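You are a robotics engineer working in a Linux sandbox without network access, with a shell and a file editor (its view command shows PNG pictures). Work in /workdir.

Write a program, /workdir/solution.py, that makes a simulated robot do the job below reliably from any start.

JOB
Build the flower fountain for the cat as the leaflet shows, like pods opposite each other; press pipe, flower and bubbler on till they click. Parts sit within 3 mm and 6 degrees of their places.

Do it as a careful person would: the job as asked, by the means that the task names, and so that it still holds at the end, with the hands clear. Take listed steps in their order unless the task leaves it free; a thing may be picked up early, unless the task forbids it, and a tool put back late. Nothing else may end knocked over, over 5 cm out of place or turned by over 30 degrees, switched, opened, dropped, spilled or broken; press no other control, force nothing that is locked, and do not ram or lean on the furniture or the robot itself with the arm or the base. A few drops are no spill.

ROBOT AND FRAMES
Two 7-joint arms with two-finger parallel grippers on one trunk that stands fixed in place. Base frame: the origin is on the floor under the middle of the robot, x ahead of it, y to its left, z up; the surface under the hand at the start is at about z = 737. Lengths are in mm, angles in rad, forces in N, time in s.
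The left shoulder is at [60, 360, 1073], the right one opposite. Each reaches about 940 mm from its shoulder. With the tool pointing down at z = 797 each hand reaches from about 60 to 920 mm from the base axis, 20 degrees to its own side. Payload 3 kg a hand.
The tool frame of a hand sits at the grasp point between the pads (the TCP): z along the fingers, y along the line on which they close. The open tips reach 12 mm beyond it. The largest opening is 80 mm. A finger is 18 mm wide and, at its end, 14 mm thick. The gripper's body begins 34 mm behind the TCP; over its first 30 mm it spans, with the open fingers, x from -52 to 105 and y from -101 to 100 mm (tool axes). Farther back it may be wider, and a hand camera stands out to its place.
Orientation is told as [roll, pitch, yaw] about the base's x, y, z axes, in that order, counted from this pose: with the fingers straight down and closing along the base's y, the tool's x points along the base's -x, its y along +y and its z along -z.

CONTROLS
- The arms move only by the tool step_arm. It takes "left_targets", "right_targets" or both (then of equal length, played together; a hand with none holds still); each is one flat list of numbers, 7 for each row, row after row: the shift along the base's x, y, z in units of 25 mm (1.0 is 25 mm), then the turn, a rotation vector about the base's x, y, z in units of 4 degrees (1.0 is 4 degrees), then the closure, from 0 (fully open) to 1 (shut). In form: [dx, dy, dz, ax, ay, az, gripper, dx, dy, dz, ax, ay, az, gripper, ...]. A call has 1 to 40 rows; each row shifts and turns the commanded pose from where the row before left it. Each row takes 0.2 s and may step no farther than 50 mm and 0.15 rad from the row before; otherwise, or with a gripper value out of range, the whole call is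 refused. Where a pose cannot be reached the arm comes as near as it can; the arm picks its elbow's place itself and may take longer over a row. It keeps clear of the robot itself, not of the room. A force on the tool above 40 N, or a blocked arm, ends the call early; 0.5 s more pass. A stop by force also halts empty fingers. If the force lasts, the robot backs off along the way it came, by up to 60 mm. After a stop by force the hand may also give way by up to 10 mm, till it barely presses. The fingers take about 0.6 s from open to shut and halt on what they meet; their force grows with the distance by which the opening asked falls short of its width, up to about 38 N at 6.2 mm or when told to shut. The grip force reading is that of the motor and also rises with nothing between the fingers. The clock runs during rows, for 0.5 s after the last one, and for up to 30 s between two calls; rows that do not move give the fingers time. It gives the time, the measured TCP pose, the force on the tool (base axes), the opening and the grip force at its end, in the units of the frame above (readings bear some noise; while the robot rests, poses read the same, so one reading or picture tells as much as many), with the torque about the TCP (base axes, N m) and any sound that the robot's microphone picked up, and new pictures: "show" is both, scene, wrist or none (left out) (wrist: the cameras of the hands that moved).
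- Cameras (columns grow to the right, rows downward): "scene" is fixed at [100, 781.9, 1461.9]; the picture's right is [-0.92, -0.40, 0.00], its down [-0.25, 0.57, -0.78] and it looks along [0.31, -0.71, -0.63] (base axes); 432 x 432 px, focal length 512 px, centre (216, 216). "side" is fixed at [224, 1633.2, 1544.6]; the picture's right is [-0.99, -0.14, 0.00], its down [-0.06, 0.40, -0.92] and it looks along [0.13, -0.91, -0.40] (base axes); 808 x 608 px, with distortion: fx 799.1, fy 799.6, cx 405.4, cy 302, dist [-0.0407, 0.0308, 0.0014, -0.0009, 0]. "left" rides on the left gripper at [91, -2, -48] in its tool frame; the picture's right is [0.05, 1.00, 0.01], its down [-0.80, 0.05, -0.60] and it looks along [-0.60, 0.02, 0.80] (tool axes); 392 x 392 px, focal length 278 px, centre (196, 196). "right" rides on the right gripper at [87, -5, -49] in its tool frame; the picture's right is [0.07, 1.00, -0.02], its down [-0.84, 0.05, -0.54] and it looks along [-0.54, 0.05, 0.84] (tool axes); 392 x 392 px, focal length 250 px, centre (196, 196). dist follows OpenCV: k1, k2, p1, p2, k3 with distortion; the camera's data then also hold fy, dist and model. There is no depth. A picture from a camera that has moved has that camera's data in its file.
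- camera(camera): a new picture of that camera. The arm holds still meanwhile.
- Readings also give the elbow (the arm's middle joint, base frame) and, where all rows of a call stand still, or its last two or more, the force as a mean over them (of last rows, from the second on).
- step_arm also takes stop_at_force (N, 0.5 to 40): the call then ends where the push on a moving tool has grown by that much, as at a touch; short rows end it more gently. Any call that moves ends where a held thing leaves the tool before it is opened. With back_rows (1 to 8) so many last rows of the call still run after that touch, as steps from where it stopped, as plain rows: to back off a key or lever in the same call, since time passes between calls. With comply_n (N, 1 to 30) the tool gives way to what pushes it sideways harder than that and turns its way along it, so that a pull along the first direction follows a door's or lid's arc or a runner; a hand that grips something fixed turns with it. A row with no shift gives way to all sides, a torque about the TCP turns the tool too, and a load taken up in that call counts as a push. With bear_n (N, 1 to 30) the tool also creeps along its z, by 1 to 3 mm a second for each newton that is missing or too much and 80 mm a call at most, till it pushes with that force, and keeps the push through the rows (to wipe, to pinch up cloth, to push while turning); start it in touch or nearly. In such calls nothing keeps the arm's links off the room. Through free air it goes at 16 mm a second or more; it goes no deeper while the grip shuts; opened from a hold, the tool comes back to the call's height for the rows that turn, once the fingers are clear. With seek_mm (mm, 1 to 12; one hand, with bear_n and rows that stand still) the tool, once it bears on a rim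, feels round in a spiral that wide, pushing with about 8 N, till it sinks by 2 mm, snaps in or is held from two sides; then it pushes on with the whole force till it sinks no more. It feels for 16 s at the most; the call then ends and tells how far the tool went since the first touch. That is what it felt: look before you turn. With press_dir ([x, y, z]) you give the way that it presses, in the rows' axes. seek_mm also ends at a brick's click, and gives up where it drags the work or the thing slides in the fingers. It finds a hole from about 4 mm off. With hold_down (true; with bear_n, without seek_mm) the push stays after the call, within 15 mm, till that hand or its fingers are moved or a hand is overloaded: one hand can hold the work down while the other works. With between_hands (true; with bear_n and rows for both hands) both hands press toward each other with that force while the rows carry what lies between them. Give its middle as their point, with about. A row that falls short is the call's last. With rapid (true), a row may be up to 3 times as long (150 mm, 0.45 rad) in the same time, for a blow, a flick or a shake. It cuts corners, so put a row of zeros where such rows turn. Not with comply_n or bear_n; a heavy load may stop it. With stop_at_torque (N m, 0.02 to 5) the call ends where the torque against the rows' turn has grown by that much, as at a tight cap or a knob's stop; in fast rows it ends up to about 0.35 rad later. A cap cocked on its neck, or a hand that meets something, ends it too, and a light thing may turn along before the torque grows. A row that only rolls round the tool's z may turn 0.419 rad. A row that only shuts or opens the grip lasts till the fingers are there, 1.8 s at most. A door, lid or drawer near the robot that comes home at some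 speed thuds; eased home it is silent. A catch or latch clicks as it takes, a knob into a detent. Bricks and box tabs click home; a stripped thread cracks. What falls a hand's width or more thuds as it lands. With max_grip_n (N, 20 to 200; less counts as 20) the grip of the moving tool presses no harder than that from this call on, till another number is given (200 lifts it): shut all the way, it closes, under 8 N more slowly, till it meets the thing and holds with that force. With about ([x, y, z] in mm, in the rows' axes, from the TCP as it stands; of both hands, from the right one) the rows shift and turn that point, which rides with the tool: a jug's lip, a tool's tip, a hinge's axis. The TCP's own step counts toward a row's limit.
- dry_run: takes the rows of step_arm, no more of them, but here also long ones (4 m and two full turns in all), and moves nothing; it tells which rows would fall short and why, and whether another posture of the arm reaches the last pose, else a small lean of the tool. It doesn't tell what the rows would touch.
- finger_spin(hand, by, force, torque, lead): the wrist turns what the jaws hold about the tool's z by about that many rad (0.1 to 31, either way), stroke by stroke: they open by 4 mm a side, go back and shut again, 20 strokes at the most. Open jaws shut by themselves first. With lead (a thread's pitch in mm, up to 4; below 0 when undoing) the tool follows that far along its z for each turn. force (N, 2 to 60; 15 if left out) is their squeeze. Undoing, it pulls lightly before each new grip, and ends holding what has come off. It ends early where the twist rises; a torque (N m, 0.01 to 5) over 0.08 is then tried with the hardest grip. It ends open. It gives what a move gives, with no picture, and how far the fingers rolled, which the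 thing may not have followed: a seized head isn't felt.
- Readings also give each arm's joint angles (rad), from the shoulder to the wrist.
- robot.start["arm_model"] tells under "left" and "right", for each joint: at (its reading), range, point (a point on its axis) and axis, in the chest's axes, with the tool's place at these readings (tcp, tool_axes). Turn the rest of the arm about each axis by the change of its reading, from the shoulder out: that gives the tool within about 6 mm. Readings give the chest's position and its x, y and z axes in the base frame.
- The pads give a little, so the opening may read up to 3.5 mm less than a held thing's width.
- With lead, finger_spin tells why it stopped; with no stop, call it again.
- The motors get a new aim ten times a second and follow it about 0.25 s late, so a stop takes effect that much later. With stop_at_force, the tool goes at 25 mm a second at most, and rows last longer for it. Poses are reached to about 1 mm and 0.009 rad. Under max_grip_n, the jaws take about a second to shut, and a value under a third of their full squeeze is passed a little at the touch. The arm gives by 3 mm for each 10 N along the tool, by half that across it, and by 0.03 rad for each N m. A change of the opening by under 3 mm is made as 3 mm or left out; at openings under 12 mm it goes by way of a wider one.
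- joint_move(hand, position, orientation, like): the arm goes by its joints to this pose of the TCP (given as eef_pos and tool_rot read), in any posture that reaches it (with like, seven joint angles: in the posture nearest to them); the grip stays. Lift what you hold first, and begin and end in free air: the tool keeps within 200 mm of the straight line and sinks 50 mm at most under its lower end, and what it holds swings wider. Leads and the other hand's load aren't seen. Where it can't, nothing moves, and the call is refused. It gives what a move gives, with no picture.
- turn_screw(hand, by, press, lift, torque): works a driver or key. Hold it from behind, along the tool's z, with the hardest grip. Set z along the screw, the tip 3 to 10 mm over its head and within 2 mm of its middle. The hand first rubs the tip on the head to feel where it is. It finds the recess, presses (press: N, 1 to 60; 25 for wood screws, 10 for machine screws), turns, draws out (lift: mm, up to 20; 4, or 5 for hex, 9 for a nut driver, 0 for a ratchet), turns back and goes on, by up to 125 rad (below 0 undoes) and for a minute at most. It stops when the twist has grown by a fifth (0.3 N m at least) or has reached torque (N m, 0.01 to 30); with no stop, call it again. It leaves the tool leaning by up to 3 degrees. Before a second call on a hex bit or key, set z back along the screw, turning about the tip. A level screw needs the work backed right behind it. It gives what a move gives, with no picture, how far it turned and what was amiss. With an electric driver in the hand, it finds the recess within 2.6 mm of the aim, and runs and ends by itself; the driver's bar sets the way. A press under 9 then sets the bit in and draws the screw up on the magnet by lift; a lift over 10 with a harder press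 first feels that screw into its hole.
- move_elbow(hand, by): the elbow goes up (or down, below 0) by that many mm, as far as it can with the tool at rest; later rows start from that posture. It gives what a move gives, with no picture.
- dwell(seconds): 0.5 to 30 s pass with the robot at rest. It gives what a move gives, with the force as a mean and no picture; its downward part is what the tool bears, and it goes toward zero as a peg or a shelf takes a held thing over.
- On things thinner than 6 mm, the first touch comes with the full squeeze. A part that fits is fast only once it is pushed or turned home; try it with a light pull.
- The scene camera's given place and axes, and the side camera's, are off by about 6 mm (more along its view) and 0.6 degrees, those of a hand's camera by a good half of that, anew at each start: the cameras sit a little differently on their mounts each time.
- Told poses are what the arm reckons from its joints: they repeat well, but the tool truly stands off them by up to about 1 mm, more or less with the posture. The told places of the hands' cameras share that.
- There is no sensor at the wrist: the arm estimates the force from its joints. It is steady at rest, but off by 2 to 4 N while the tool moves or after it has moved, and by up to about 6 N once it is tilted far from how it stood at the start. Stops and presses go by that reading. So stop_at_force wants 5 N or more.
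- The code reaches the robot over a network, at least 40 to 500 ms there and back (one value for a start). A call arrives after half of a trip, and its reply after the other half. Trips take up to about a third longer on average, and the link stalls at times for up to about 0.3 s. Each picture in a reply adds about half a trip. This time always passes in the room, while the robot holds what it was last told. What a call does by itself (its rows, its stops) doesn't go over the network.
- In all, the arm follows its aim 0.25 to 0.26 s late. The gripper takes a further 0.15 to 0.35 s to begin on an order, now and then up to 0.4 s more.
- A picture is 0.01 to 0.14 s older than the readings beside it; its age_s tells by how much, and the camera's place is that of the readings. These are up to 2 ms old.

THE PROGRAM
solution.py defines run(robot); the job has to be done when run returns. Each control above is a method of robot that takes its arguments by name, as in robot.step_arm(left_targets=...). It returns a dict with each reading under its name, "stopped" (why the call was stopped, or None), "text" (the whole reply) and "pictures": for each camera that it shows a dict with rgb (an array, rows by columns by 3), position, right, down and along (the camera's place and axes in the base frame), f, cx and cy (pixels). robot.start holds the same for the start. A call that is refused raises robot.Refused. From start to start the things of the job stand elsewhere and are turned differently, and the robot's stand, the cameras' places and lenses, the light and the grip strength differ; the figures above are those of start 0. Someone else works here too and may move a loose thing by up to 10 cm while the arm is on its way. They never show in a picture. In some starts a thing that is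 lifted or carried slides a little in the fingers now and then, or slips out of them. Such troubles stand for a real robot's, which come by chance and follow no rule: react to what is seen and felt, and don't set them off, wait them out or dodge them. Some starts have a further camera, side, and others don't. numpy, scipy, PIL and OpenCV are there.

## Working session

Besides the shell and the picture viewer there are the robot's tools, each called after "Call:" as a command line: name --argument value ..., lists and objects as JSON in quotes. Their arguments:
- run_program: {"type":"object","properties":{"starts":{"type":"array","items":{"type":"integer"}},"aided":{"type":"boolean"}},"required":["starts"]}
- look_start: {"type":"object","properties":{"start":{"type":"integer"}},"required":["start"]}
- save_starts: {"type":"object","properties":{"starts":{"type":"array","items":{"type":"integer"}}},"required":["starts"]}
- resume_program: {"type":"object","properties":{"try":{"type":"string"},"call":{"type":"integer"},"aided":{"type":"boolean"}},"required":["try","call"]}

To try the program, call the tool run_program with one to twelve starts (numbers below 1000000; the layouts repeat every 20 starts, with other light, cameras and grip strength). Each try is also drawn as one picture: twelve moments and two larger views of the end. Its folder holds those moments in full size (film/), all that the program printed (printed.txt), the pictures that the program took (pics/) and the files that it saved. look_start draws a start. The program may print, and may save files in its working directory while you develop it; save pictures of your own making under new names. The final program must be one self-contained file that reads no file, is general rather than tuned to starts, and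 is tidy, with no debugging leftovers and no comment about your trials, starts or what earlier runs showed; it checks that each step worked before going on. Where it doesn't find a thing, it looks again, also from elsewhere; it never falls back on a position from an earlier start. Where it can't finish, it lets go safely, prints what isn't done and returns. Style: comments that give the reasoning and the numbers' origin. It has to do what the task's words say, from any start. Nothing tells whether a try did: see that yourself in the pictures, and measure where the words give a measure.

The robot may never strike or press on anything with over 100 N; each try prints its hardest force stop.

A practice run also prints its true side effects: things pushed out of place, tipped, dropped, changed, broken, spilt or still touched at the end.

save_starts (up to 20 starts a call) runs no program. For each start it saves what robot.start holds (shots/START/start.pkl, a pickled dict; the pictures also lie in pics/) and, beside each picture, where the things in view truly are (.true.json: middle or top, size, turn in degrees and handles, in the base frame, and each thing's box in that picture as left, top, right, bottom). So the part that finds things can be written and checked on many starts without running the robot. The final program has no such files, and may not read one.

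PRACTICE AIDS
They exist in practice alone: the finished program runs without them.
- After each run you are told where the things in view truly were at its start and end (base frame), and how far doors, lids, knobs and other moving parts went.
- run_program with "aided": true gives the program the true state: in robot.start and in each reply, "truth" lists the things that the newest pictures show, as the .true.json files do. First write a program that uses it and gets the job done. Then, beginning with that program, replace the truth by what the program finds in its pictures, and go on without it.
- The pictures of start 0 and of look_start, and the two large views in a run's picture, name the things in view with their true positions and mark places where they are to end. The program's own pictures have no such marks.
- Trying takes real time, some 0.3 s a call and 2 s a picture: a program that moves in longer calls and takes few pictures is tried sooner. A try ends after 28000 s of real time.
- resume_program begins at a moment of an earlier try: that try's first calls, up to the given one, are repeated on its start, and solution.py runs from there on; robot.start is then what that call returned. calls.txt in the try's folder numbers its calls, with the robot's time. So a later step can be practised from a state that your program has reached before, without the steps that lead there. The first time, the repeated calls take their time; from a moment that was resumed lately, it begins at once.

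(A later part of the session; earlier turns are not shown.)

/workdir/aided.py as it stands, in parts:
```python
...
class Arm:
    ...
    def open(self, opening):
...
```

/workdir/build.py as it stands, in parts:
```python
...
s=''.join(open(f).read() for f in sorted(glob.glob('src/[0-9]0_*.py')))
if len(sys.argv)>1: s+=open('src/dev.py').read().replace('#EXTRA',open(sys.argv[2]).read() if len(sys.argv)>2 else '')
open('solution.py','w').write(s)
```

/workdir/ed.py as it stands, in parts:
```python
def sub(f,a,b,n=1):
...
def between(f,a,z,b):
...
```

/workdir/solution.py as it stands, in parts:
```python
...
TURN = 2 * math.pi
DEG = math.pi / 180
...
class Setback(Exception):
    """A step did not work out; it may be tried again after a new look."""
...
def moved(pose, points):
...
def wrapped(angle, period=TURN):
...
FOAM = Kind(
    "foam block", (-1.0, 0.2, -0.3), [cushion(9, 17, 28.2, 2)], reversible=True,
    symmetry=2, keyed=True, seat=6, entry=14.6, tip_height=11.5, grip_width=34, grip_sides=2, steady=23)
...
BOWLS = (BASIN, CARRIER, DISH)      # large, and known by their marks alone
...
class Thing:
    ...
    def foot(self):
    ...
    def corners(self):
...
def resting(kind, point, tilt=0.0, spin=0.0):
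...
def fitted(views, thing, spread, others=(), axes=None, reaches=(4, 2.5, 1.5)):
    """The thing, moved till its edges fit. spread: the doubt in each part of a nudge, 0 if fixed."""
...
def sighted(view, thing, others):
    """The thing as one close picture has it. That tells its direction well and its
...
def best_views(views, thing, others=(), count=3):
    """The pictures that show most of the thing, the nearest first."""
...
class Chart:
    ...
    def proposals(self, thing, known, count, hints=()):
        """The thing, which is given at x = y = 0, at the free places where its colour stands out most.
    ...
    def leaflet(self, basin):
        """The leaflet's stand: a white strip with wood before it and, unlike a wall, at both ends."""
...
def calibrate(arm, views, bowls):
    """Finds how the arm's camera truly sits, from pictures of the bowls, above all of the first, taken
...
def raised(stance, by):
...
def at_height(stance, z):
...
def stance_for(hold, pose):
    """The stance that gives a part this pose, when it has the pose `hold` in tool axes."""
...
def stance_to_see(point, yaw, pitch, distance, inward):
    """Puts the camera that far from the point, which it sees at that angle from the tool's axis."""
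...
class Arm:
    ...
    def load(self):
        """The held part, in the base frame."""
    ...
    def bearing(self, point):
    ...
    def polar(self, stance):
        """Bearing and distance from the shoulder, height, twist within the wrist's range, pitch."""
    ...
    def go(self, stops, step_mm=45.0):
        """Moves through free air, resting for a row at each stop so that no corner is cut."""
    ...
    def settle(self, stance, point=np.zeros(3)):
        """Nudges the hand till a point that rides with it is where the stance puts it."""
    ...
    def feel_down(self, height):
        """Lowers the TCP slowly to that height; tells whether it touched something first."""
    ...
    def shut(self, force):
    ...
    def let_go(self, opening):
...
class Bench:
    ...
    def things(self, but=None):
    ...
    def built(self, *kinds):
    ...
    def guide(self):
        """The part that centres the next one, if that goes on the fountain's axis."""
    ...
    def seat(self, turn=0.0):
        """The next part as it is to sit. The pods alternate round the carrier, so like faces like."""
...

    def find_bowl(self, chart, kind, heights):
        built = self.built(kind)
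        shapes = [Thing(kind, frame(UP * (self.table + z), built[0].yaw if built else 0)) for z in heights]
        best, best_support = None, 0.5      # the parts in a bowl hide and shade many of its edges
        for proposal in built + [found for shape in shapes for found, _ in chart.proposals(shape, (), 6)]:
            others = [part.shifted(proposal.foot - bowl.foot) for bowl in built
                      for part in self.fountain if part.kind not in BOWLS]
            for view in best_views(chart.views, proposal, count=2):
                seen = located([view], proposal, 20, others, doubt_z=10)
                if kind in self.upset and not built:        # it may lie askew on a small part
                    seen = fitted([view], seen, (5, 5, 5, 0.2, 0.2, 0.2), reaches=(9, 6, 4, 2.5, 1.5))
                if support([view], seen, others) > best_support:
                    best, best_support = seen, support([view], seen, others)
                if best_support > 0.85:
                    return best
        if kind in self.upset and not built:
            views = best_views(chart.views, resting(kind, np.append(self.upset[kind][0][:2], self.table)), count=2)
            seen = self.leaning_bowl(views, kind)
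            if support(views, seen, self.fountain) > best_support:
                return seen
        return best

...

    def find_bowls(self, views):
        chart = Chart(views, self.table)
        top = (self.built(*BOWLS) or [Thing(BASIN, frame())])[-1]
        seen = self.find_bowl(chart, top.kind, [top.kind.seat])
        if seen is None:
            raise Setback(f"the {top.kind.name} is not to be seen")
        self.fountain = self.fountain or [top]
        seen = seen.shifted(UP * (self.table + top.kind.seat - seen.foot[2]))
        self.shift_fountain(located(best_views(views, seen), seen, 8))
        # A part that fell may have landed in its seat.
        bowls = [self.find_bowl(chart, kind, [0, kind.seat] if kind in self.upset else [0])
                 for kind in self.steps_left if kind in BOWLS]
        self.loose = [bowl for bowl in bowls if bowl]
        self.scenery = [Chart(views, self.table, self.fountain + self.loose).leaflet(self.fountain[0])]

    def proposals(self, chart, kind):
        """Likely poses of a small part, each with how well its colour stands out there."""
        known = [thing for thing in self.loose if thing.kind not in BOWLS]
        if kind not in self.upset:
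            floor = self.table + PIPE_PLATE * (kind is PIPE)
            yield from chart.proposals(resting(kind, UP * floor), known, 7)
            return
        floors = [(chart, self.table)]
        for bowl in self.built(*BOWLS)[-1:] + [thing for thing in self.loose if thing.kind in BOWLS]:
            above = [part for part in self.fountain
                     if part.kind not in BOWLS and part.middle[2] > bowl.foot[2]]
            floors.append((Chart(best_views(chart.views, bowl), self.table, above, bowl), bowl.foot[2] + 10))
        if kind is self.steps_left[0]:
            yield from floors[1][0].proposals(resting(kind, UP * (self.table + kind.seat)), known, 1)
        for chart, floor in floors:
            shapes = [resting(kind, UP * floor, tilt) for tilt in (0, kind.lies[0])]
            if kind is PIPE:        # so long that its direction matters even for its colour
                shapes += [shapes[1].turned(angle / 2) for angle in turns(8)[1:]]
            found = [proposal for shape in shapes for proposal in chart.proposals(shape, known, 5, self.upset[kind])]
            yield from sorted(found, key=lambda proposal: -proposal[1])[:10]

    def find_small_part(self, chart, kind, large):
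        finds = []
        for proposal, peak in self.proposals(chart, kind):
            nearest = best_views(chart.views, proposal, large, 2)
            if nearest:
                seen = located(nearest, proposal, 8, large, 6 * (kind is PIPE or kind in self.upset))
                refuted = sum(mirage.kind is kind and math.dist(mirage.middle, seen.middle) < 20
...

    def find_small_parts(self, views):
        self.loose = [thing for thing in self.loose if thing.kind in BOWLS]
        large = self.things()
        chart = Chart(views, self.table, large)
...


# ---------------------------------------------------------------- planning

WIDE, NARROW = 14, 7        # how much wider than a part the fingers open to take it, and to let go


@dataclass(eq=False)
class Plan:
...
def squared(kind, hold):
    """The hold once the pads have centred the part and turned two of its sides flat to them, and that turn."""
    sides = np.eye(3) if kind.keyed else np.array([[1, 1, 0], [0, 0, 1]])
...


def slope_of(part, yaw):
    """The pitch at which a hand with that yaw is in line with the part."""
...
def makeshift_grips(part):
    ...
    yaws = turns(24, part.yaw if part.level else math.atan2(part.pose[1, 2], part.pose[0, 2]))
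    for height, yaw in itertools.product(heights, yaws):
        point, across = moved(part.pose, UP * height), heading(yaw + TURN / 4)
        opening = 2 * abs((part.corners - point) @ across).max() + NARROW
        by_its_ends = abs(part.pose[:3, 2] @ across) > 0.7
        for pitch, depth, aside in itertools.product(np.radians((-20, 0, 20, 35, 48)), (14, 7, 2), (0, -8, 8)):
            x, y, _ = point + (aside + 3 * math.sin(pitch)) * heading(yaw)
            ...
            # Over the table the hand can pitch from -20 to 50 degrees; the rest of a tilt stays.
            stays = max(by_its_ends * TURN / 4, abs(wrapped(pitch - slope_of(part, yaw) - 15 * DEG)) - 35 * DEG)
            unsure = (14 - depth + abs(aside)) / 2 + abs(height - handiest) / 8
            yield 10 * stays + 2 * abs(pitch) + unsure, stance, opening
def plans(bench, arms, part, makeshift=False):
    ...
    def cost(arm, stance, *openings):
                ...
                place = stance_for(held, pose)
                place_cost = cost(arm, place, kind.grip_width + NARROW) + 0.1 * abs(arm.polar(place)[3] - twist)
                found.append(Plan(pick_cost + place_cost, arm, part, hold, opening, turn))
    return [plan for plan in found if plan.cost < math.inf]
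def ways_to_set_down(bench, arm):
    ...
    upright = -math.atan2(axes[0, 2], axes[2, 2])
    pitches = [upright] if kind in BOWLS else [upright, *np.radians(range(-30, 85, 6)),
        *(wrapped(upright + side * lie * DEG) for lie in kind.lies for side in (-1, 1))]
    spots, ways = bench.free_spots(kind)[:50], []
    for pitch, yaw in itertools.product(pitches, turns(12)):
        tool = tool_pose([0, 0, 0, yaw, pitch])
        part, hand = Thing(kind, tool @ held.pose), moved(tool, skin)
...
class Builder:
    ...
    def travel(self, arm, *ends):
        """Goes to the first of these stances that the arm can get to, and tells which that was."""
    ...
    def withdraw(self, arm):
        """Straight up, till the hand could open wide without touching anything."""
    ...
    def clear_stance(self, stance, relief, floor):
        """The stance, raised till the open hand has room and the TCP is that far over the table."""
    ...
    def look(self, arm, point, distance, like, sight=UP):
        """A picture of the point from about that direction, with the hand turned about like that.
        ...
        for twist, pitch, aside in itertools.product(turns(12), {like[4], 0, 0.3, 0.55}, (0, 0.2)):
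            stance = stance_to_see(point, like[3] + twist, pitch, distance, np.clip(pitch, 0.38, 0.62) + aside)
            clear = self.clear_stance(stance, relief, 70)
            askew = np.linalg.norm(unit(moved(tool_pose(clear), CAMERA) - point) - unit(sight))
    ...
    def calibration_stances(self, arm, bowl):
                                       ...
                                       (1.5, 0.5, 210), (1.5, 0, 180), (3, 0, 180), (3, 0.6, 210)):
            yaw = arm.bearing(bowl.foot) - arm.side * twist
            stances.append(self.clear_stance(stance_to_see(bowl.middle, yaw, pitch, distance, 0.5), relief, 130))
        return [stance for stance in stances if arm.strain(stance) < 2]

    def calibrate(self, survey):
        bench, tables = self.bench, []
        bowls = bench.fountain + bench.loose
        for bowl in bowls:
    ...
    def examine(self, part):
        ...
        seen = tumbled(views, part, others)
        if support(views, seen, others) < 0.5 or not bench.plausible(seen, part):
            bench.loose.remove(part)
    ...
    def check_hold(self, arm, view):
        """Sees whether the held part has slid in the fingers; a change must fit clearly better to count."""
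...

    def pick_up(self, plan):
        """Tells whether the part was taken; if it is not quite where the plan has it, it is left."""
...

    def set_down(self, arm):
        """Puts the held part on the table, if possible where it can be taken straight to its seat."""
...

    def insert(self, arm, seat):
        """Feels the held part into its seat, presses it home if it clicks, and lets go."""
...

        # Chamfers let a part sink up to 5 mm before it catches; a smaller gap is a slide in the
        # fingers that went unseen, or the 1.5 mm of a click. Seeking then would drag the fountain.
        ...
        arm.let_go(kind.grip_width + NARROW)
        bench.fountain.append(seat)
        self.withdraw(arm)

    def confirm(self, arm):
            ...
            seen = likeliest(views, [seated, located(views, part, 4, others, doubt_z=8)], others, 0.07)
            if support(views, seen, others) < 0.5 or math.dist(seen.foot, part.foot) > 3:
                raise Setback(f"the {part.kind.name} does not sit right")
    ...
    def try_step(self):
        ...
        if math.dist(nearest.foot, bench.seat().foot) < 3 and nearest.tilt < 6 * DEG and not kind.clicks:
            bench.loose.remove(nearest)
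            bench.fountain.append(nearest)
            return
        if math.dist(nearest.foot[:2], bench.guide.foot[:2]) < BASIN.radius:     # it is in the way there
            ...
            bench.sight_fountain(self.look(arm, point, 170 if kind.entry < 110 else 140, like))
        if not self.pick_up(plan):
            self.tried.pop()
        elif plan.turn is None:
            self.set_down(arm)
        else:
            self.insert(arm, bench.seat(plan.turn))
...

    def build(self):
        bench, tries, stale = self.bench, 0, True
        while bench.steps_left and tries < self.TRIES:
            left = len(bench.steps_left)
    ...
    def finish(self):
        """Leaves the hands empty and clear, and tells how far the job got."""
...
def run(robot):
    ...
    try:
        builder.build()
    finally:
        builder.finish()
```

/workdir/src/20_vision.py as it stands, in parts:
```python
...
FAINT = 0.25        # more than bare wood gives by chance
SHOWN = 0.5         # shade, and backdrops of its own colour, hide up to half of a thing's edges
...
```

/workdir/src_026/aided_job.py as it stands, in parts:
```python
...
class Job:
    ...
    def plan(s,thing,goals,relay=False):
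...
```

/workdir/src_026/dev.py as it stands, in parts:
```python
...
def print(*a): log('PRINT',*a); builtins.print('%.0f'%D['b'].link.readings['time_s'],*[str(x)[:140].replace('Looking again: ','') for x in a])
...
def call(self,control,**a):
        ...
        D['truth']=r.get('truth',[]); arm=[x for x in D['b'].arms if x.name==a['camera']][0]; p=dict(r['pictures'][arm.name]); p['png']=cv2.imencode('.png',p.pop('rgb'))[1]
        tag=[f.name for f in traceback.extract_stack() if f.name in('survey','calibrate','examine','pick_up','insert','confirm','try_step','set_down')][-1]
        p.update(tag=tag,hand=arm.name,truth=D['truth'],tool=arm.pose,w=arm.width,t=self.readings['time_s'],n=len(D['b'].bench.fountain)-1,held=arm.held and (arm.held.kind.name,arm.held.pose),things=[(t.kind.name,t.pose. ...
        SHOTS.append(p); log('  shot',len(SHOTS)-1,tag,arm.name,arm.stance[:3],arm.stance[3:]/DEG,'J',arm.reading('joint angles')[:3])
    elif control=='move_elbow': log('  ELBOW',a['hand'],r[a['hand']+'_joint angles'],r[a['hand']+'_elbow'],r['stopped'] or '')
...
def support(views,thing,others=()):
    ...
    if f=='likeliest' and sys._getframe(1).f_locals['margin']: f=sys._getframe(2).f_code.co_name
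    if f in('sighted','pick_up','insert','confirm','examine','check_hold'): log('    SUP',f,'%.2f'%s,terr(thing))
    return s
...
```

```bash
cd /workdir && cat > e.py <<'EOF'
from ed import *
# ---- bench
sub(B,'''    def find_bowl(self, chart, kind, heights):
''','''    def find_bowl(self, chart, kind, heights):
        """The bowl, with its foot at one of these heights over the table; None if it is not seen."""
''')
sub(B,"best, best_support = None, 0.5      # the parts in a bowl hide and shade many of its edges","best, best_support = None, SHOWN")
sub(B,'''                if best_support > 0.85:
''','''                if best_support > 0.85:     # no other bowl's edges fit that well
''')
sub(B,'''            views = best_views(chart.views, resting(kind, np.append(self.upset[kind][0][:2], self.table)), count=2)
''','''            lost_over = np.append(self.upset[kind][0][:2], self.table)
            views = best_views(chart.views, resting(kind, lost_over), count=2)
''')
sub(B,'''    def find_bowls(self, views):
''','''    def find_bowls(self, views):
        """Finds the large things: the fountain, by its top bowl, the loose bowls and the leaflet."""
''')
sub(B,'''            found = [proposal for shape in shapes for proposal in chart.proposals(shape, known, 5, self.upset[kind])]
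''','''            found = [proposal for shape in shapes
                     for proposal in chart.proposals(shape, known, 5, self.upset[kind])]
''')
sub(B,'''    def find_small_part(self, chart, kind, large):
''','''    def find_small_part(self, chart, kind, large):
        """One more part of that kind, where its edges and its colour together are clearest; or None."""
''')
sub(B,'''    def find_small_parts(self, views):
''','''    def find_small_parts(self, views):
        """Finds the small parts that are still to be built in, once the large things are known."""
''')
# ---- job
sub(J,'''# ---------------------------------------------------------------- planning

''','''# ---------------------------------------------------------------- planning
# Options are ranked by a cost. Its scale: a joint at its limit costs 3, a gap of
# only 3 mm to another thing 2, and having to grip a part a second time about 10.

''')
sub(J,'''    """The hold once the pads have centred the part and turned two of its sides flat to them, and that turn."""''',
'''    """The hold once the pads have centred the part and turned it flat to them, and that turn."""''')
sub(J,'''    for height, yaw in itertools.product(heights, yaws):
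''','''    pitches = np.radians((-20, 0, 20, 35, 48))
    for height, yaw in itertools.product(heights, yaws):
''')
sub(J,"itertools.product(np.radians((-20, 0, 20, 35, 48)), (14, 7, 2), (0, -8, 8)):","itertools.product(pitches, (14, 7, 2), (0, -8, 8)):")
sub(J,'''            stays = max(by_its_ends * TURN / 4, abs(wrapped(pitch - slope_of(part, yaw) - 15 * DEG)) - 35 * DEG)
''','''            upright = pitch - slope_of(part, yaw)
            stays = max(by_its_ends * TURN / 4, abs(wrapped(upright - 15 * DEG)) - 35 * DEG)
''')
sub(J,'''                place_cost = cost(arm, place, kind.grip_width + NARROW) + 0.1 * abs(arm.polar(place)[3] - twist)
''','''                swing = abs(arm.polar(place)[3] - twist)
                place_cost = cost(arm, place, kind.grip_width + NARROW) + 0.1 * swing
''')
sub(J,'''    pitches = [upright] if kind in BOWLS else [upright, *np.radians(range(-30, 85, 6)),
        *(wrapped(upright + side * lie * DEG) for lie in kind.lies for side in (-1, 1))]
''','''    pitches = [upright]
    if kind not in BOWLS:
        pitches += [degrees * DEG for degrees in range(-30, 85, 6)]
        pitches += [wrapped(upright + side * lie * DEG) for lie in kind.lies for side in (-1, 1)]
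''')
sub(J,'''            stance = stance_to_see(point, like[3] + twist, pitch, distance, np.clip(pitch, 0.38, 0.62) + aside)
''','''            inward = np.clip(pitch, 0.38, 0.62) + aside     # the picture's middle is at 0.6
            stance = stance_to_see(point, like[3] + twist, pitch, distance, inward)
''')
sub(J,'''            yaw = arm.bearing(bowl.foot) - arm.side * twist
            stances.append(self.clear_stance(stance_to_see(bowl.middle, yaw, pitch, distance, 0.5), relief, 130))
''','''            yaw = arm.bearing(bowl.foot) - arm.side * twist
            stance = stance_to_see(bowl.middle, yaw, pitch, distance, 0.5)
            stances.append(self.clear_stance(stance, relief, 130))
''')
sub(J,'''    def calibrate(self, survey):
''','''    def calibrate(self, survey):
        """Calibrates both hand cameras, each on the bowl that its arm gets round best."""
''')
sub(J,"if support(views, seen, others) < 0.5 or not bench.plausible","if support(views, seen, others) < SHOWN or not bench.plausible")
sub(J,"if support(views, seen, others) < 0.5 or math.dist","if support(views, seen, others) < SHOWN or math.dist")
between(J,'    def pick_up(self, plan):','    def set_down(self, arm):','''    def reach_for(self, plan):
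        """Brings the open fingers round the part. Returns False if it lies too far off the plan for that."""
        arm, part, kind = plan.arm, plan.part, plan.part.kind
        others, planned = self.bench.things(part), stance_for(plan.hold, part.pose)
        above = self.look(arm, part.middle, max(140, 2.3 * kind.radius, 1.8 * kind.height), planned)
        part.pose = sighted(above, part, others).pose
        stance = stance_for(plan.hold, part.pose)
        if math.dist(stance[:3], planned[:3]) > 4 or abs(wrapped(stance[3] - planned[3])) > 6 * DEG:
            return False

        # A last picture from just over it adds the height, and shows if someone has moved it.
        arm.opening = plan.opening
        self.travel(arm, at_height(stance, part.corners[:, 2].max() + 26))
        near = arm.view()
        seen = fitted([above, near], part, (2, 2, 2, 0, 0, 0.05 * (kind.symmetry > 0)), others,
                      reaches=(8, 4, 2.5, 1.5))
        if support([near], seen, others) < FAINT:
            raise Setback(f"the {kind.name} is not where it was")
        part.pose = seen.pose
        stance = stance_for(plan.hold, part.pose)
        arm.settle(at_height(stance, arm.stance[2]))
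        if arm.feel_down(stance[2]) and arm.stance[2] > stance[2] + 3:
            raise Setback(f"the fingers met something on their way to the {kind.name}")
        return True

    def pick_up(self, plan):
        """Shuts the fingers, checks by their opening that they have the part, and lifts it."""
        arm, part, kind = plan.arm, plan.part, plan.part.kind
        arm.shut(20 if kind is FOAM else 200)       # the least limit, and none
        # The pads give by up to 3.5 mm and foam by 10; a makeshift grip turns the part to a flat side.
        least = 6 if plan.turn is None else kind.grip_width - (12 if kind is FOAM else 5)
        most = plan.opening - NARROW + 2 if plan.turn is None else kind.grip_width + 2
        if not least < arm.width < most:
            arm.let_go(plan.opening)
            raise Setback(f"the grip missed the {kind.name}", upset=part)
        hold = plan.hold.copy()
        hold[:3, 3] = moved(np.linalg.inv(arm.pose), part.foot)
        arm.held, arm.held_width = Thing(kind, squared(kind, hold)[0]), arm.width
        self.bench.loose.remove(part)
        arm.go([raised(arm.stance, 25)], 10)

''')
between(J,'    def insert(self, arm, seat):','        # Chamfers let a part','''    def line_up(self, arm, seat):
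        """Brings the held part over its seat, to 7 mm above where it first meets its guide."""
        bench, kind = self.bench, seat.kind
        # Above all that is built, the camera has a free view of the part and of the fountain.
        top = max(thing.corners[:, 2].max() for thing in bench.fountain)
        self.travel(arm, raised(stance_for(arm.held.pose, seat.pose), top + 16 - seat.foot[2]))
        view, bowl = arm.view(), bench.built(*BOWLS)[-1]
        self.check_hold(arm, view)
        if kind not in BOWLS:       # those fill the picture
            others = bench.things(bowl) + [arm.load]
            if support([view], fitted([view], bowl, (2, 2, 2, 0, 0, 0.02), others), others) < SHOWN:
                raise Setback("the fountain is not where it was")
        home = stance_for(arm.held.pose, seat.pose)
        arm.go([at_height(home, arm.stance[2])], 10)
        if arm.feel_down(home[2] + kind.entry - kind.seat + 7):
            raise Setback(f"the {kind.name} met something above its seat")
        arm.settle(at_height(home, arm.stance[2]), arm.held.foot)

    def insert(self, arm, seat):
        """Feels the held part into its seat, presses it home if it clicks, and lets go."""
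        self.line_up(arm, seat)
        kind, home = seat.kind, stance_for(arm.held.pose, seat.pose)

        def gap():
            return arm.load.foot[2] - seat.foot[2]

''')
sub(J,'''        bench.fountain.append(seat)
        self.withdraw(arm)
''','''        self.bench.fountain.append(seat)
        self.withdraw(arm)
''')
sub(J,'''        if not self.pick_up(plan):
            self.tried.pop()
        elif plan.turn is None:
            self.set_down(arm)
''','''        if not self.reach_for(plan):
            self.tried.pop()
            return
        self.pick_up(plan)
        if plan.turn is None:
            self.set_down(arm)
''')
sub(J,'''            bench.loose.remove(nearest)
            bench.fountain.append(nearest)
''','''            bench.loose.remove(nearest)     # it has fallen into its seat
            bench.fountain.append(nearest)
''')
sub(J,'''    def build(self):
''','''    def build(self):
        """Works through the leaflet; after a setback it frees the hands and looks at everything anew."""
''')
sub(J,'''        builder.build()
    finally:
        builder.finish()
''','''        builder.build()
    except Exception as error:      # whatever it is, the hands are to end empty and clear
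        print(f"Stopped: {error!r}")
    builder.finish()
''')
s=open('src/dev.py').read()
s=s.replace("'examine','pick_up','insert','confirm','try_step'","'examine','reach_for','insert','confirm','try_step'").replace("][-1]\n        p.update(tag=tag","][-1].replace('reach_for','pick_up')\n        p.update(tag=tag").replace("if f in('sighted','pick_up','insert',","f={'reach_for':'pick_up','line_up':'insert'}.get(f,f)\n    if f in('sighted','pick_up','insert',")
open('src/dev.py','w').write(s)
EOF
python e.py && python build.py && python lint.py && tail -c 300 solution.py && grep -n "tag=" src/dev.py | cut -c1-250 && python build.py dev && python -c "import solution"
```

```text
long plans 31
long ways_to_set_down 30
no doc __init__ 11
long proposals 32
no doc __init__ 10
long try_step 30
steps_left))
        else:
            print("The fountain is built.")


def run(robot):
    builder = Builder(robot)
    try:
        builder.build()
    except Exception as error:      # whatever it is, the hands are to end empty and clear
        print(f"Stopped: {error!r}")
    builder.finish()
19:        tag=[f.name for f in traceback.extract_stack() if f.name in('survey','calibrate','examine','reach_for','insert','confirm','try_step','set_down')][-1].replace('reach_for','pick_up')
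20:        p.update(tag=tag,hand=arm.name,truth=D['truth'],tool=arm.pose,w=arm.width,t=self.readings['time_s'],n=len(D['b'].bench.fountain)-1,held=arm.held and (arm.held.kind.name,arm.held.pose),things=[(t.kind.name,t.pose.copy()) for t in D['b'].ben
```

Call:
run_program --starts '[172,173,174,175,176,177,178,179,180,181]' --aided true

```text
start 172: the program ran to its end; ended at 835 s after 550 calls; force stops 0; side effects: none; picture: runs/029_start172/film.png
truly, at the start (base frame, mm): fountain pump middle [449.0, 454.0, 757.0], turned 174.0 degrees; pump foam block middle [359.0, 95.0, 750.0], turned -123.0 degrees; pump foam block middle [651.0, 278.0, 750.0], turned 137.0 degrees; filter carrier middle [662.0, -112.0, 753.0], turned 171.0 degrees; charcoal pod middle [357.0, 414.0, 747.0], turned -32.0 degrees; resin pod middle [374.0, 194.0, 747.0], turned -68.0 degrees; charcoal pod middle [508.0, -195.0, 747.0], turned -111.0 degrees; resin pod middle [410.0, 59.0, 747.0], turned -58.0 degrees; drinking dish middle [593.0, 411.0, 751.0], turned -80.0 degrees; leaf collar middle [493.0, -111.0, 744.0], turned -77.0 degrees; riser pipe middle [582.0, -242.0, 792.0], turned -86.0 degrees; flower spout middle [391.0, -234.0, 747.0], turned 108.0 degrees; spout bubbler middle [468.0, 651.0, 746.0], turned -171.0 degrees; fountain basin middle [557.0, 172.0, 762.0], turned -79.0 degrees; fountain leaflet middle [875.0, 113.0, 868.0], turned -87.0 degrees
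truly, at the end (base frame, mm): fountain pump middle [557.0, 172.0, 763.0], turned 101.0 degrees; pump foam block middle [550.0, 209.0, 756.0], turned -78.0 degrees; pump foam block middle [564.0, 137.0, 756.0], turned 101.0 degrees; filter carrier middle [557.0, 172.0, 798.0], turned 101.0 degrees; charcoal pod middle [517.0, 199.0, 802.0], turned 54.0 degrees; resin pod middle [530.0, 133.0, 802.0], turned -57.0 degrees; charcoal pod middle [597.0, 146.0, 802.0], turned -86.0 degrees; resin pod middle [585.0, 212.0, 802.0], turned -23.0 degrees; drinking dish middle [558.0, 172.0, 823.0], turned -109.0 degrees; leaf collar middle [559.0, 170.0, 846.0], turned -44.0 degrees; riser pipe middle [557.0, 172.0, 820.0], turned -45.0 degrees; flower spout middle [557.0, 172.0, 869.0], turned 138.0 degrees; spout bubbler middle [557.0, 172.0, 883.0], turned 141.0 degrees; rinsing beaker middle [594.0, -956.0, 772.0], turned -86.0 degrees
397 the charcoal pod is not where it was.
835 The fountain is built.

start 173: the program ran to its end; ended at 905 s after 578 calls; force stops 0; side effects: none; picture: runs/029_start173/film.png
truly, at the start (base frame, mm): fountain pump middle [407.0, 148.0, 767.0], turned 5.0 degrees; pump foam block middle [422.0, 293.0, 760.0], turned -97.0 degrees; pump foam block middle [347.0, 492.0, 760.0], turned -71.0 degrees; filter carrier middle [688.0, -71.0, 763.0], turned 95.0 degrees; charcoal pod middle [383.0, 433.0, 757.0], turned -96.0 degrees; resin pod middle [439.0, 15.0, 757.0], turned 1.0 degrees; charcoal pod middle [550.0, -81.0, 757.0], turned 139.0 degrees; resin pod middle [540.0, -301.0, 757.0], turned -46.0 degrees; drinking dish middle [602.0, 366.0, 761.0], turned -66.0 degrees; leaf collar middle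 [709.0, -294.0, 755.0], turned 156.0 degrees; riser pipe middle [680.0, -222.0, 802.0], turned -77.0 degrees; flower spout middle [463.0, -60.0, 757.0], turned -132.0 degrees; spout bubbler middle [447.0, 106.0, 757.0], turned 34.0 degrees; fountain basin middle [604.0, 114.0, 772.0], turned -63.0 degrees
truly, at the end (base frame, mm): fountain pump middle [604.0, 114.0, 773.0], turned -64.0 degrees; pump foam block middle [620.0, 81.0, 766.0], turned -63.0 degrees; pump foam block middle [587.0, 147.0, 766.0], turned -63.0 degrees; filter carrier middle [604.0, 114.0, 808.0], turned 117.0 degrees; charcoal pod middle [589.0, 68.0, 812.0], turned -144.0 degrees; resin pod middle [650.0, 100.0, 812.0], turned -17.0 degrees; charcoal pod middle [618.0, 160.0, 812.0], turned 170.0 degrees; resin pod middle [559.0, 129.0, 812.0], turned -6.0 degrees; drinking dish middle [604.0, 114.0, 833.0], turned -93.0 degrees; leaf collar middle [602.0, 114.0, 857.0], turned -171.0 degrees; riser pipe middle [604.0, 114.0, 830.0], turned -51.0 degrees; flower spout middle [604.0, 114.0, 879.0], turned -108.0 degrees; spout bubbler middle [604.0, 114.0, 893.0], turned 45.0 degrees
145 the pump slipped out of the fingers.
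904 The fountain is built.

start 174: the program ran to its end; ended at 865 s after 555 calls; force stops 0; side effects: none; picture: runs/029_start174/film.png
truly, at the start (base frame, mm): fountain pump middle [603.0, -204.0, 754.0], turned -18.0 degrees; pump foam block middle [484.0, -99.0, 747.0], turned -74.0 degrees; pump foam block middle [543.0, 55.0, 747.0], turned 83.0 degrees; filter carrier middle [708.0, 125.0, 750.0], turned -62.0 degrees; charcoal pod middle [534.0, -48.0, 744.0], turned -175.0 degrees; resin pod middle [470.0, -318.0, 744.0], turned 175.0 degrees; charcoal pod middle [778.0, 329.0, 744.0], turned 85.0 degrees; resin pod middle [529.0, 316.0, 744.0], turned -67.0 degrees; drinking dish middle [725.0, -343.0, 748.0], turned -11.0 degrees; leaf collar middle [612.0, 352.0, 741.0], turned -101.0 degrees; riser pipe middle [616.0, -463.0, 789.0], turned -114.0 degrees; flower spout middle [527.0, -402.0, 744.0], turned -114.0 degrees; spout bubbler middle [442.0, -159.0, 744.0], turned -173.0 degrees; fountain basin middle [683.0, -84.0, 759.0], turned -108.0 degrees
truly, at the end (base frame, mm): fountain pump middle [684.0, -84.0, 760.0], turned 72.0 degrees; pump foam block middle [671.0, -119.0, 753.0], turned -108.0 degrees; pump foam block middle [694.0, -48.0, 753.0], turned 72.0 degrees; filter carrier middle [684.0, -83.0, 795.0], turned 162.0 degrees; charcoal pod middle [707.0, -126.0, 799.0], turned 167.0 degrees; resin pod middle [726.0, -62.0, 799.0], turned -172.0 degrees; charcoal pod middle [663.0, -41.0, 799.0], turned 52.0 degrees; resin pod middle [641.0, -105.0, 799.0], turned -100.0 degrees; drinking dish middle [684.0, -83.0, 820.0], turned 12.0 degrees; leaf collar middle [682.0, -84.0, 843.0], turned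 -144.0 degrees; riser pipe middle [684.0, -84.0, 817.0], turned -89.0 degrees; flower spout middle [684.0, -84.0, 866.0], turned -63.0 degrees; spout bubbler middle [684.0, -84.0, 880.0], turned -176.0 degrees
328 the filter carrier is not where it was.
864 The fountain is built.

start 175: the program ran to its end; ended at 1771 s after 969 calls; force stops 0; side effects: none; picture: runs/029_start175/film.png
truly, at the start (base frame, mm): fountain pump middle [503.0, -166.0, 770.0], turned -164.0 degrees; pump foam block middle [519.0, 406.0, 763.0], turned 84.0 degrees; pump foam block middle [769.0, -258.0, 763.0], turned 40.0 degrees; filter carrier middle [709.0, 354.0, 766.0], turned -175.0 degrees; charcoal pod middle [528.0, 290.0, 760.0], turned -63.0 degrees; resin pod middle [469.0, 31.0, 760.0], turned 5.0 degrees; charcoal pod middle [524.0, 117.0, 760.0], turned 85.0 degrees; resin pod middle [545.0, 207.0, 760.0], turned 43.0 degrees; drinking dish middle [678.0, -133.0, 764.0], turned -14.0 degrees; leaf collar middle [477.0, -245.0, 758.0], turned -167.0 degrees; riser pipe middle [685.0, -289.0, 805.0], turned -87.0 degrees; flower spout middle [465.0, 296.0, 760.0], turned -8.0 degrees; spout bubbler middle [508.0, -337.0, 760.0], turned -68.0 degrees; fountain basin middle [735.0, 88.0, 775.0], turned -76.0 degrees
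truly, at the end (base frame, mm): fountain pump middle [735.0, 89.0, 776.0], turned -75.0 degrees; pump foam block middle [744.0, 53.0, 769.0], turned 106.0 degrees; pump foam block middle [726.0, 124.0, 769.0], turned 104.0 degrees; filter carrier middle [735.0, 89.0, 811.0], turned 104.0 degrees; charcoal pod middle [776.0, 65.0, 815.0], turned -79.0 degrees; resin pod middle [710.0, 47.0, 815.0], turned 24.0 degrees; charcoal pod middle [693.0, 114.0, 815.0], turned 84.0 degrees; resin pod middle [759.0, 130.0, 815.0], turned 43.0 degrees; drinking dish middle [736.0, 89.0, 836.0], turned -1.0 degrees; leaf collar middle [733.0, 88.0, 860.0], turned -147.0 degrees; riser pipe middle [735.0, 89.0, 833.0], turned -57.0 degrees; flower spout middle [735.0, 89.0, 883.0], turned -31.0 degrees; spout bubbler middle [503.0, 1.0, 760.0], turned 54.0 degrees
798 the bubbler slipped out of the fingers.
969 the bubbler slipped out of the fingers.
1771 Not built in: bubbler

start 176: the program ran to its end; ended at 911 s after 587 calls; force stops 0; side effects: none; picture: runs/029_start176/film.png
truly, at the start (base frame, mm): fountain pump middle [743.0, 327.0, 769.0], turned -92.0 degrees; pump foam block middle [762.0, -14.0, 762.0], turned 123.0 degrees; pump foam block middle [574.0, 239.0, 762.0], turned 1.0 degrees; filter carrier middle [675.0, -294.0, 765.0], turned 173.0 degrees; charcoal pod middle [494.0, -70.0, 759.0], turned 52.0 degrees; resin pod middle [430.0, -114.0, 759.0], turned -69.0 degrees; charcoal pod middle [432.0, -469.0, 759.0], turned -149.0 degrees; resin pod middle [582.0, 79.0, 759.0], turned -136.0 degrees; drinking dish middle [757.0, 161.0, 763.0], turned -25.0 degrees; leaf collar middle [440.0, -277.0, 757.0], turned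 -111.0 degrees; riser pipe middle [580.0, -428.0, 804.0], turned -98.0 degrees; flower spout middle [678.0, -523.0, 759.0], turned -18.0 degrees; spout bubbler middle [638.0, 345.0, 759.0], turned 162.0 degrees; fountain basin middle [634.0, -101.0, 774.0], turned -52.0 degrees; fountain leaflet middle [939.0, -32.0, 881.0], turned -99.0 degrees
truly, at the end (base frame, mm): fountain pump middle [634.0, -101.0, 775.0], turned -52.0 degrees; pump foam block middle [611.0, -71.0, 768.0], turned 127.0 degrees; pump foam block middle [657.0, -130.0, 768.0], turned -52.0 degrees; filter carrier middle [634.0, -101.0, 810.0], turned -142.0 degrees; charcoal pod middle [627.0, -149.0, 814.0], turned 165.0 degrees; resin pod middle [681.0, -107.0, 814.0], turned -91.0 degrees; charcoal pod middle [640.0, -53.0, 814.0], turned -86.0 degrees; resin pod middle [586.0, -95.0, 814.0], turned -111.0 degrees; drinking dish middle [634.0, -101.0, 835.0], turned -52.0 degrees; leaf collar middle [634.0, -103.0, 859.0], turned -88.0 degrees; riser pipe middle [634.0, -101.0, 832.0], turned -61.0 degrees; flower spout middle [634.0, -101.0, 882.0], turned 39.0 degrees; spout bubbler middle [634.0, -101.0, 895.0], turned 126.0 degrees
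415 the charcoal pod slipped out of the fingers.
911 The fountain is built.

start 177: the program ran to its end; ended at 2118 s after 1126 calls; force stops 0; side effects: none; picture: runs/029_start177/film.png
truly, at the start (base frame, mm): fountain pump middle [439.0, 29.0, 771.0], turned -58.0 degrees; pump foam block middle [434.0, -39.0, 764.0], turned -48.0 degrees; pump foam block middle [428.0, 353.0, 764.0], turned 56.0 degrees; filter carrier middle [664.0, -185.0, 767.0], turned 9.0 degrees; charcoal pod middle [484.0, -209.0, 761.0], turned -78.0 degrees; resin pod middle [322.0, 418.0, 761.0], turned -4.0 degrees; charcoal pod middle [352.0, 257.0, 761.0], turned -103.0 degrees; resin pod middle [505.0, -398.0, 761.0], turned -106.0 degrees; drinking dish middle [713.0, 342.0, 765.0], turned -107.0 degrees; leaf collar middle [506.0, 311.0, 758.0], turned 25.0 degrees; riser pipe middle [642.0, -353.0, 806.0], turned -94.0 degrees; flower spout middle [422.0, -347.0, 761.0], turned 24.0 degrees; spout bubbler middle [451.0, 159.0, 761.0], turned -166.0 degrees; fountain basin middle [629.0, 24.0, 776.0], turned -40.0 degrees; fountain leaflet middle [901.0, -6.0, 882.0], turned -82.0 degrees
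truly, at the end (base frame, mm): fountain pump middle [629.0, 24.0, 777.0], turned -40.0 degrees; pump foam block middle [658.0, 0.0, 770.0], turned -41.0 degrees; pump foam block middle [600.0, 48.0, 770.0], turned -40.0 degrees; filter carrier middle [628.0, 24.0, 812.0], turned 49.0 degrees; charcoal pod middle [625.0, 73.0, 816.0], turned -44.0 degrees; resin pod middle [322.0, 418.0, 761.0], turned -4.0 degrees; charcoal pod middle [633.0, -24.0, 816.0], turned -129.0 degrees; resin pod middle [580.0, 20.0, 816.0], turned -56.0 degrees; drinking dish middle [713.0, 342.0, 765.0], turned -107.0 degrees; leaf collar middle [506.0, 311.0, 758.0], turned 25.0 degrees; riser pipe middle [629.0, 24.0, 834.0], turned -60.0 degrees; flower spout middle [422.0, -347.0, 761.0], turned 24.0 degrees; spout bubbler middle [451.0, 159.0, 761.0], turned -166.0 degrees
576 the charcoal pod is not where it was.
892 no resin pod is to be seen.
980 no resin pod is to be seen.
1054 no resin pod is to be seen.
1162 no resin pod is to be seen.
1265 no resin pod is to be seen.
1362 no resin pod is to be seen.
1458 no resin pod is to be seen.
1537 no resin pod is to be seen.
1628 no resin pod is to be seen.
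1731 no resin pod is to be seen.
1808 no hand can get at the resin pod.
1909 no resin pod is to be seen.
2005 no resin pod is to be seen.
2103 no resin pod is to be seen.
2118 Not built in: resin pod, drinking dish, leaf collar, flower, bubbler

start 178: the program ran to its end; ended at 877 s after 518 calls; force stops 0; side effects: none; picture: runs/029_start178/film.png
truly, at the start (base frame, mm): fountain pump middle [526.0, -270.0, 763.0], turned -109.0 degrees; pump foam block middle [598.0, 242.0, 756.0], turned 154.0 degrees; pump foam block middle [570.0, 158.0, 756.0], turned -76.0 degrees; filter carrier middle [641.0, -353.0, 759.0], turned -68.0 degrees; charcoal pod middle [807.0, -427.0, 753.0], turned -93.0 degrees; resin pod middle [512.0, -29.0, 753.0], turned 14.0 degrees; charcoal pod middle [434.0, -413.0, 753.0], turned 135.0 degrees; resin pod middle [520.0, -465.0, 753.0], turned -91.0 degrees; drinking dish middle [791.0, 224.0, 757.0], turned 98.0 degrees; leaf collar middle [471.0, -117.0, 750.0], turned 40.0 degrees; riser pipe middle [586.0, -467.0, 798.0], turned -102.0 degrees; flower spout middle [605.0, 34.0, 753.0], turned -12.0 degrees; spout bubbler middle [517.0, 160.0, 752.0], turned -4.0 degrees; fountain basin middle [667.0, -142.0, 768.0], turned -132.0 degrees; fountain leaflet middle [1002.0, -61.0, 874.0], turned -104.0 degrees
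truly, at the end (base frame, mm): fountain pump middle [666.0, -142.0, 769.0], turned -132.0 degrees; pump foam block middle [691.0, -115.0, 762.0], turned 48.0 degrees; pump foam block middle [642.0, -169.0, 762.0], turned -132.0 degrees; filter carrier middle [666.0, -143.0, 804.0], turned -42.0 degrees; charcoal pod middle [664.0, -95.0, 808.0], turned -59.0 degrees; resin pod middle [618.0, -146.0, 808.0], turned 2.0 degrees; charcoal pod middle [669.0, -191.0, 808.0], turned 138.0 degrees; resin pod middle [715.0, -140.0, 808.0], turned -57.0 degrees; drinking dish middle [667.0, -143.0, 829.0], turned 63.0 degrees; leaf collar middle [669.0, -142.0, 852.0], turned 12.0 degrees; riser pipe middle [666.0, -142.0, 826.0], turned -68.0 degrees; flower spout middle [666.0, -142.0, 875.0], turned 3.0 degrees; spout bubbler middle [666.0, -142.0, 889.0], turned -31.0 degrees
877 The fountain is built.

start 179: the program ran to its end; ended at 876 s after 547 calls; force stops 0; side effects: none; picture: runs/029_start179/film.png
truly, at the start (base frame, mm): fountain pump middle [512.0, -78.0, 765.0], turned 11.0 degrees; pump foam block middle [470.0, 277.0, 758.0], turned -110.0 degrees; pump foam block middle [472.0, 511.0, 758.0], turned 163.0 degrees; filter carrier middle [742.0, -170.0, 761.0], turned 53.0 degrees; charcoal pod middle [444.0, -43.0, 755.0], turned -35.0 degrees; resin pod middle [450.0, 16.0, 755.0], turned -2.0 degrees; charcoal pod middle [551.0, -293.0, 755.0], turned 10.0 degrees; resin pod middle [546.0, -214.0, 755.0], turned 4.0 degrees; drinking dish middle [697.0, 325.0, 759.0], turned -110.0 degrees; leaf collar middle [409.0, 467.0, 753.0], turned 50.0 degrees; riser pipe middle [650.0, -300.0, 800.0], turned -84.0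 degrees; flower spout middle [410.0, 363.0, 755.0], turned -102.0 degrees; spout bubbler middle [441.0, 117.0, 755.0], turned 161.0 degrees; fountain basin middle [644.0, 31.0, 770.0], turned -29.0 degrees
truly, at the end (base frame, mm): fountain pump middle [645.0, 31.0, 771.0], turned -29.0 degrees; pump foam block middle [612.0, 49.0, 764.0], turned 151.0 degrees; pump foam block middle [676.0, 14.0, 764.0], turned 151.0 degrees; filter carrier middle [646.0, 31.0, 806.0], turned 151.0 degrees; charcoal pod middle [659.0, -15.0, 810.0], turned -18.0 degrees; resin pod middle [692.0, 45.0, 810.0], turned -16.0 degrees; charcoal pod middle [633.0, 77.0, 810.0], turned 41.0 degrees; resin pod middle [600.0, 17.0, 810.0], turned 20.0 degrees; drinking dish middle [645.0, 32.0, 831.0], turned -134.0 degrees; leaf collar middle [647.0, 32.0, 855.0], turned 6.0 degrees; riser pipe middle [645.0, 31.0, 828.0], turned -52.0 degrees; flower spout middle [645.0, 31.0, 878.0], turned -119.0 degrees; spout bubbler middle [645.0, 31.0, 891.0], turned 147.0 degrees
876 The fountain is built.

start 180: the program ran to its end; ended at 897 s after 564 calls; force stops 0; side effects: none; picture: runs/029_start180/film.png
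truly, at the start (base frame, mm): fountain pump middle [569.0, 82.0, 756.0], turned -14.0 degrees; pump foam block middle [385.0, 265.0, 749.0], turned 128.0 degrees; pump foam block middle [577.0, -257.0, 749.0], turned -4.0 degrees; filter carrier middle [665.0, -385.0, 752.0], turned 170.0 degrees; charcoal pod middle [448.0, 143.0, 746.0], turned 103.0 degrees; resin pod middle [392.0, -147.0, 746.0], turned 72.0 degrees; charcoal pod middle [519.0, -245.0, 746.0], turned 61.0 degrees; resin pod middle [368.0, 13.0, 746.0], turned 113.0 degrees; drinking dish middle [648.0, 243.0, 750.0], turned 75.0 degrees; leaf collar middle [380.0, 94.0, 743.0], turned -15.0 degrees; riser pipe middle [501.0, -427.0, 791.0], turned -88.0 degrees; flower spout middle [388.0, -421.0, 746.0], turned -15.0 degrees; spout bubbler middle [453.0, 432.0, 745.0], turned 175.0 degrees; fountain basin middle [536.0, -100.0, 761.0], turned -52.0 degrees
truly, at the end (base frame, mm): fountain pump middle [537.0, -100.0, 762.0], turned -52.0 degrees; pump foam block middle [513.0, -70.0, 755.0], turned 127.0 degrees; pump foam block middle [558.0, -129.0, 755.0], turned -52.0 degrees; filter carrier middle [537.0, -100.0, 797.0], turned -142.0 degrees; charcoal pod middle [543.0, -52.0, 801.0], turned 81.0 degrees; resin pod middle [584.0, -106.0, 801.0], turned 66.0 degrees; charcoal pod middle [532.0, -148.0, 801.0], turned -82.0 degrees; resin pod middle [489.0, -94.0, 801.0], turned 105.0 degrees; drinking dish middle [537.0, -99.0, 822.0], turned 53.0 degrees; leaf collar middle [539.0, -100.0, 845.0], turned -16.0 degrees; riser pipe middle [537.0, -100.0, 819.0], turned -51.0 degrees; flower spout middle [537.0, -100.0, 868.0], turned 38.0 degrees; spout bubbler middle [537.0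, -100.0, 882.0], turned 123.0 degrees
471 the resin pod is not where it was.
897 The fountain is built.

start 181: the program ran to its end; ended at 858 s after 555 calls; force stops 0; side effects: none; picture: runs/029_start181/film.png
truly, at the start (base frame, mm): fountain pump middle [373.0, 27.0, 761.0], turned 25.0 degrees; pump foam block middle [352.0, -177.0, 754.0], turned -52.0 degrees; pump foam block middle [412.0, 360.0, 754.0], turned 27.0 degrees; filter carrier middle [620.0, -188.0, 757.0], turned -3.0 degrees; charcoal pod middle [368.0, 435.0, 751.0], turned 179.0 degrees; resin pod middle [454.0, -109.0, 751.0], turned -123.0 degrees; charcoal pod middle [392.0, 197.0, 751.0], turned -57.0 degrees; resin pod middle [367.0, -289.0, 751.0], turned -78.0 degrees; drinking dish middle [530.0, 235.0, 755.0], turned -166.0 degrees; leaf collar middle [564.0, 393.0, 748.0], turned 80.0 degrees; riser pipe middle [558.0, -327.0, 796.0], turned -88.0 degrees; flower spout middle [424.0, -236.0, 751.0], turned -144.0 degrees; spout bubbler middle [333.0, 160.0, 750.0], turned 20.0 degrees; fountain basin middle [531.0, 22.0, 766.0], turned -128.0 degrees
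truly, at the end (base frame, mm): fountain pump middle [531.0, 23.0, 767.0], turned 52.0 degrees; pump foam block middle [508.0, -7.0, 760.0], turned -128.0 degrees; pump foam block middle [553.0, 51.0, 760.0], turned 53.0 degrees; filter carrier middle [531.0, 22.0, 802.0], turned 52.0 degrees; charcoal pod middle [537.0, -25.0, 806.0], turned 128.0 degrees; resin pod middle [484.0, 16.0, 806.0], turned -25.0 degrees; charcoal pod middle [526.0, 70.0, 806.0], turned -64.0 degrees; resin pod middle [579.0, 28.0, 806.0], turned -50.0 degrees; drinking dish middle [531.0, 22.0, 827.0], turned 172.0 degrees; leaf collar middle [532.0, 25.0, 850.0], turned 53.0 degrees; riser pipe middle [531.0, 23.0, 824.0], turned -50.0 degrees; flower spout middle [531.0, 23.0, 873.0], turned -125.0 degrees; spout bubbler middle [531.0, 23.0, 887.0], turned 28.0 degrees
126 the pump is not where it was.
858 The fountain is built.
```

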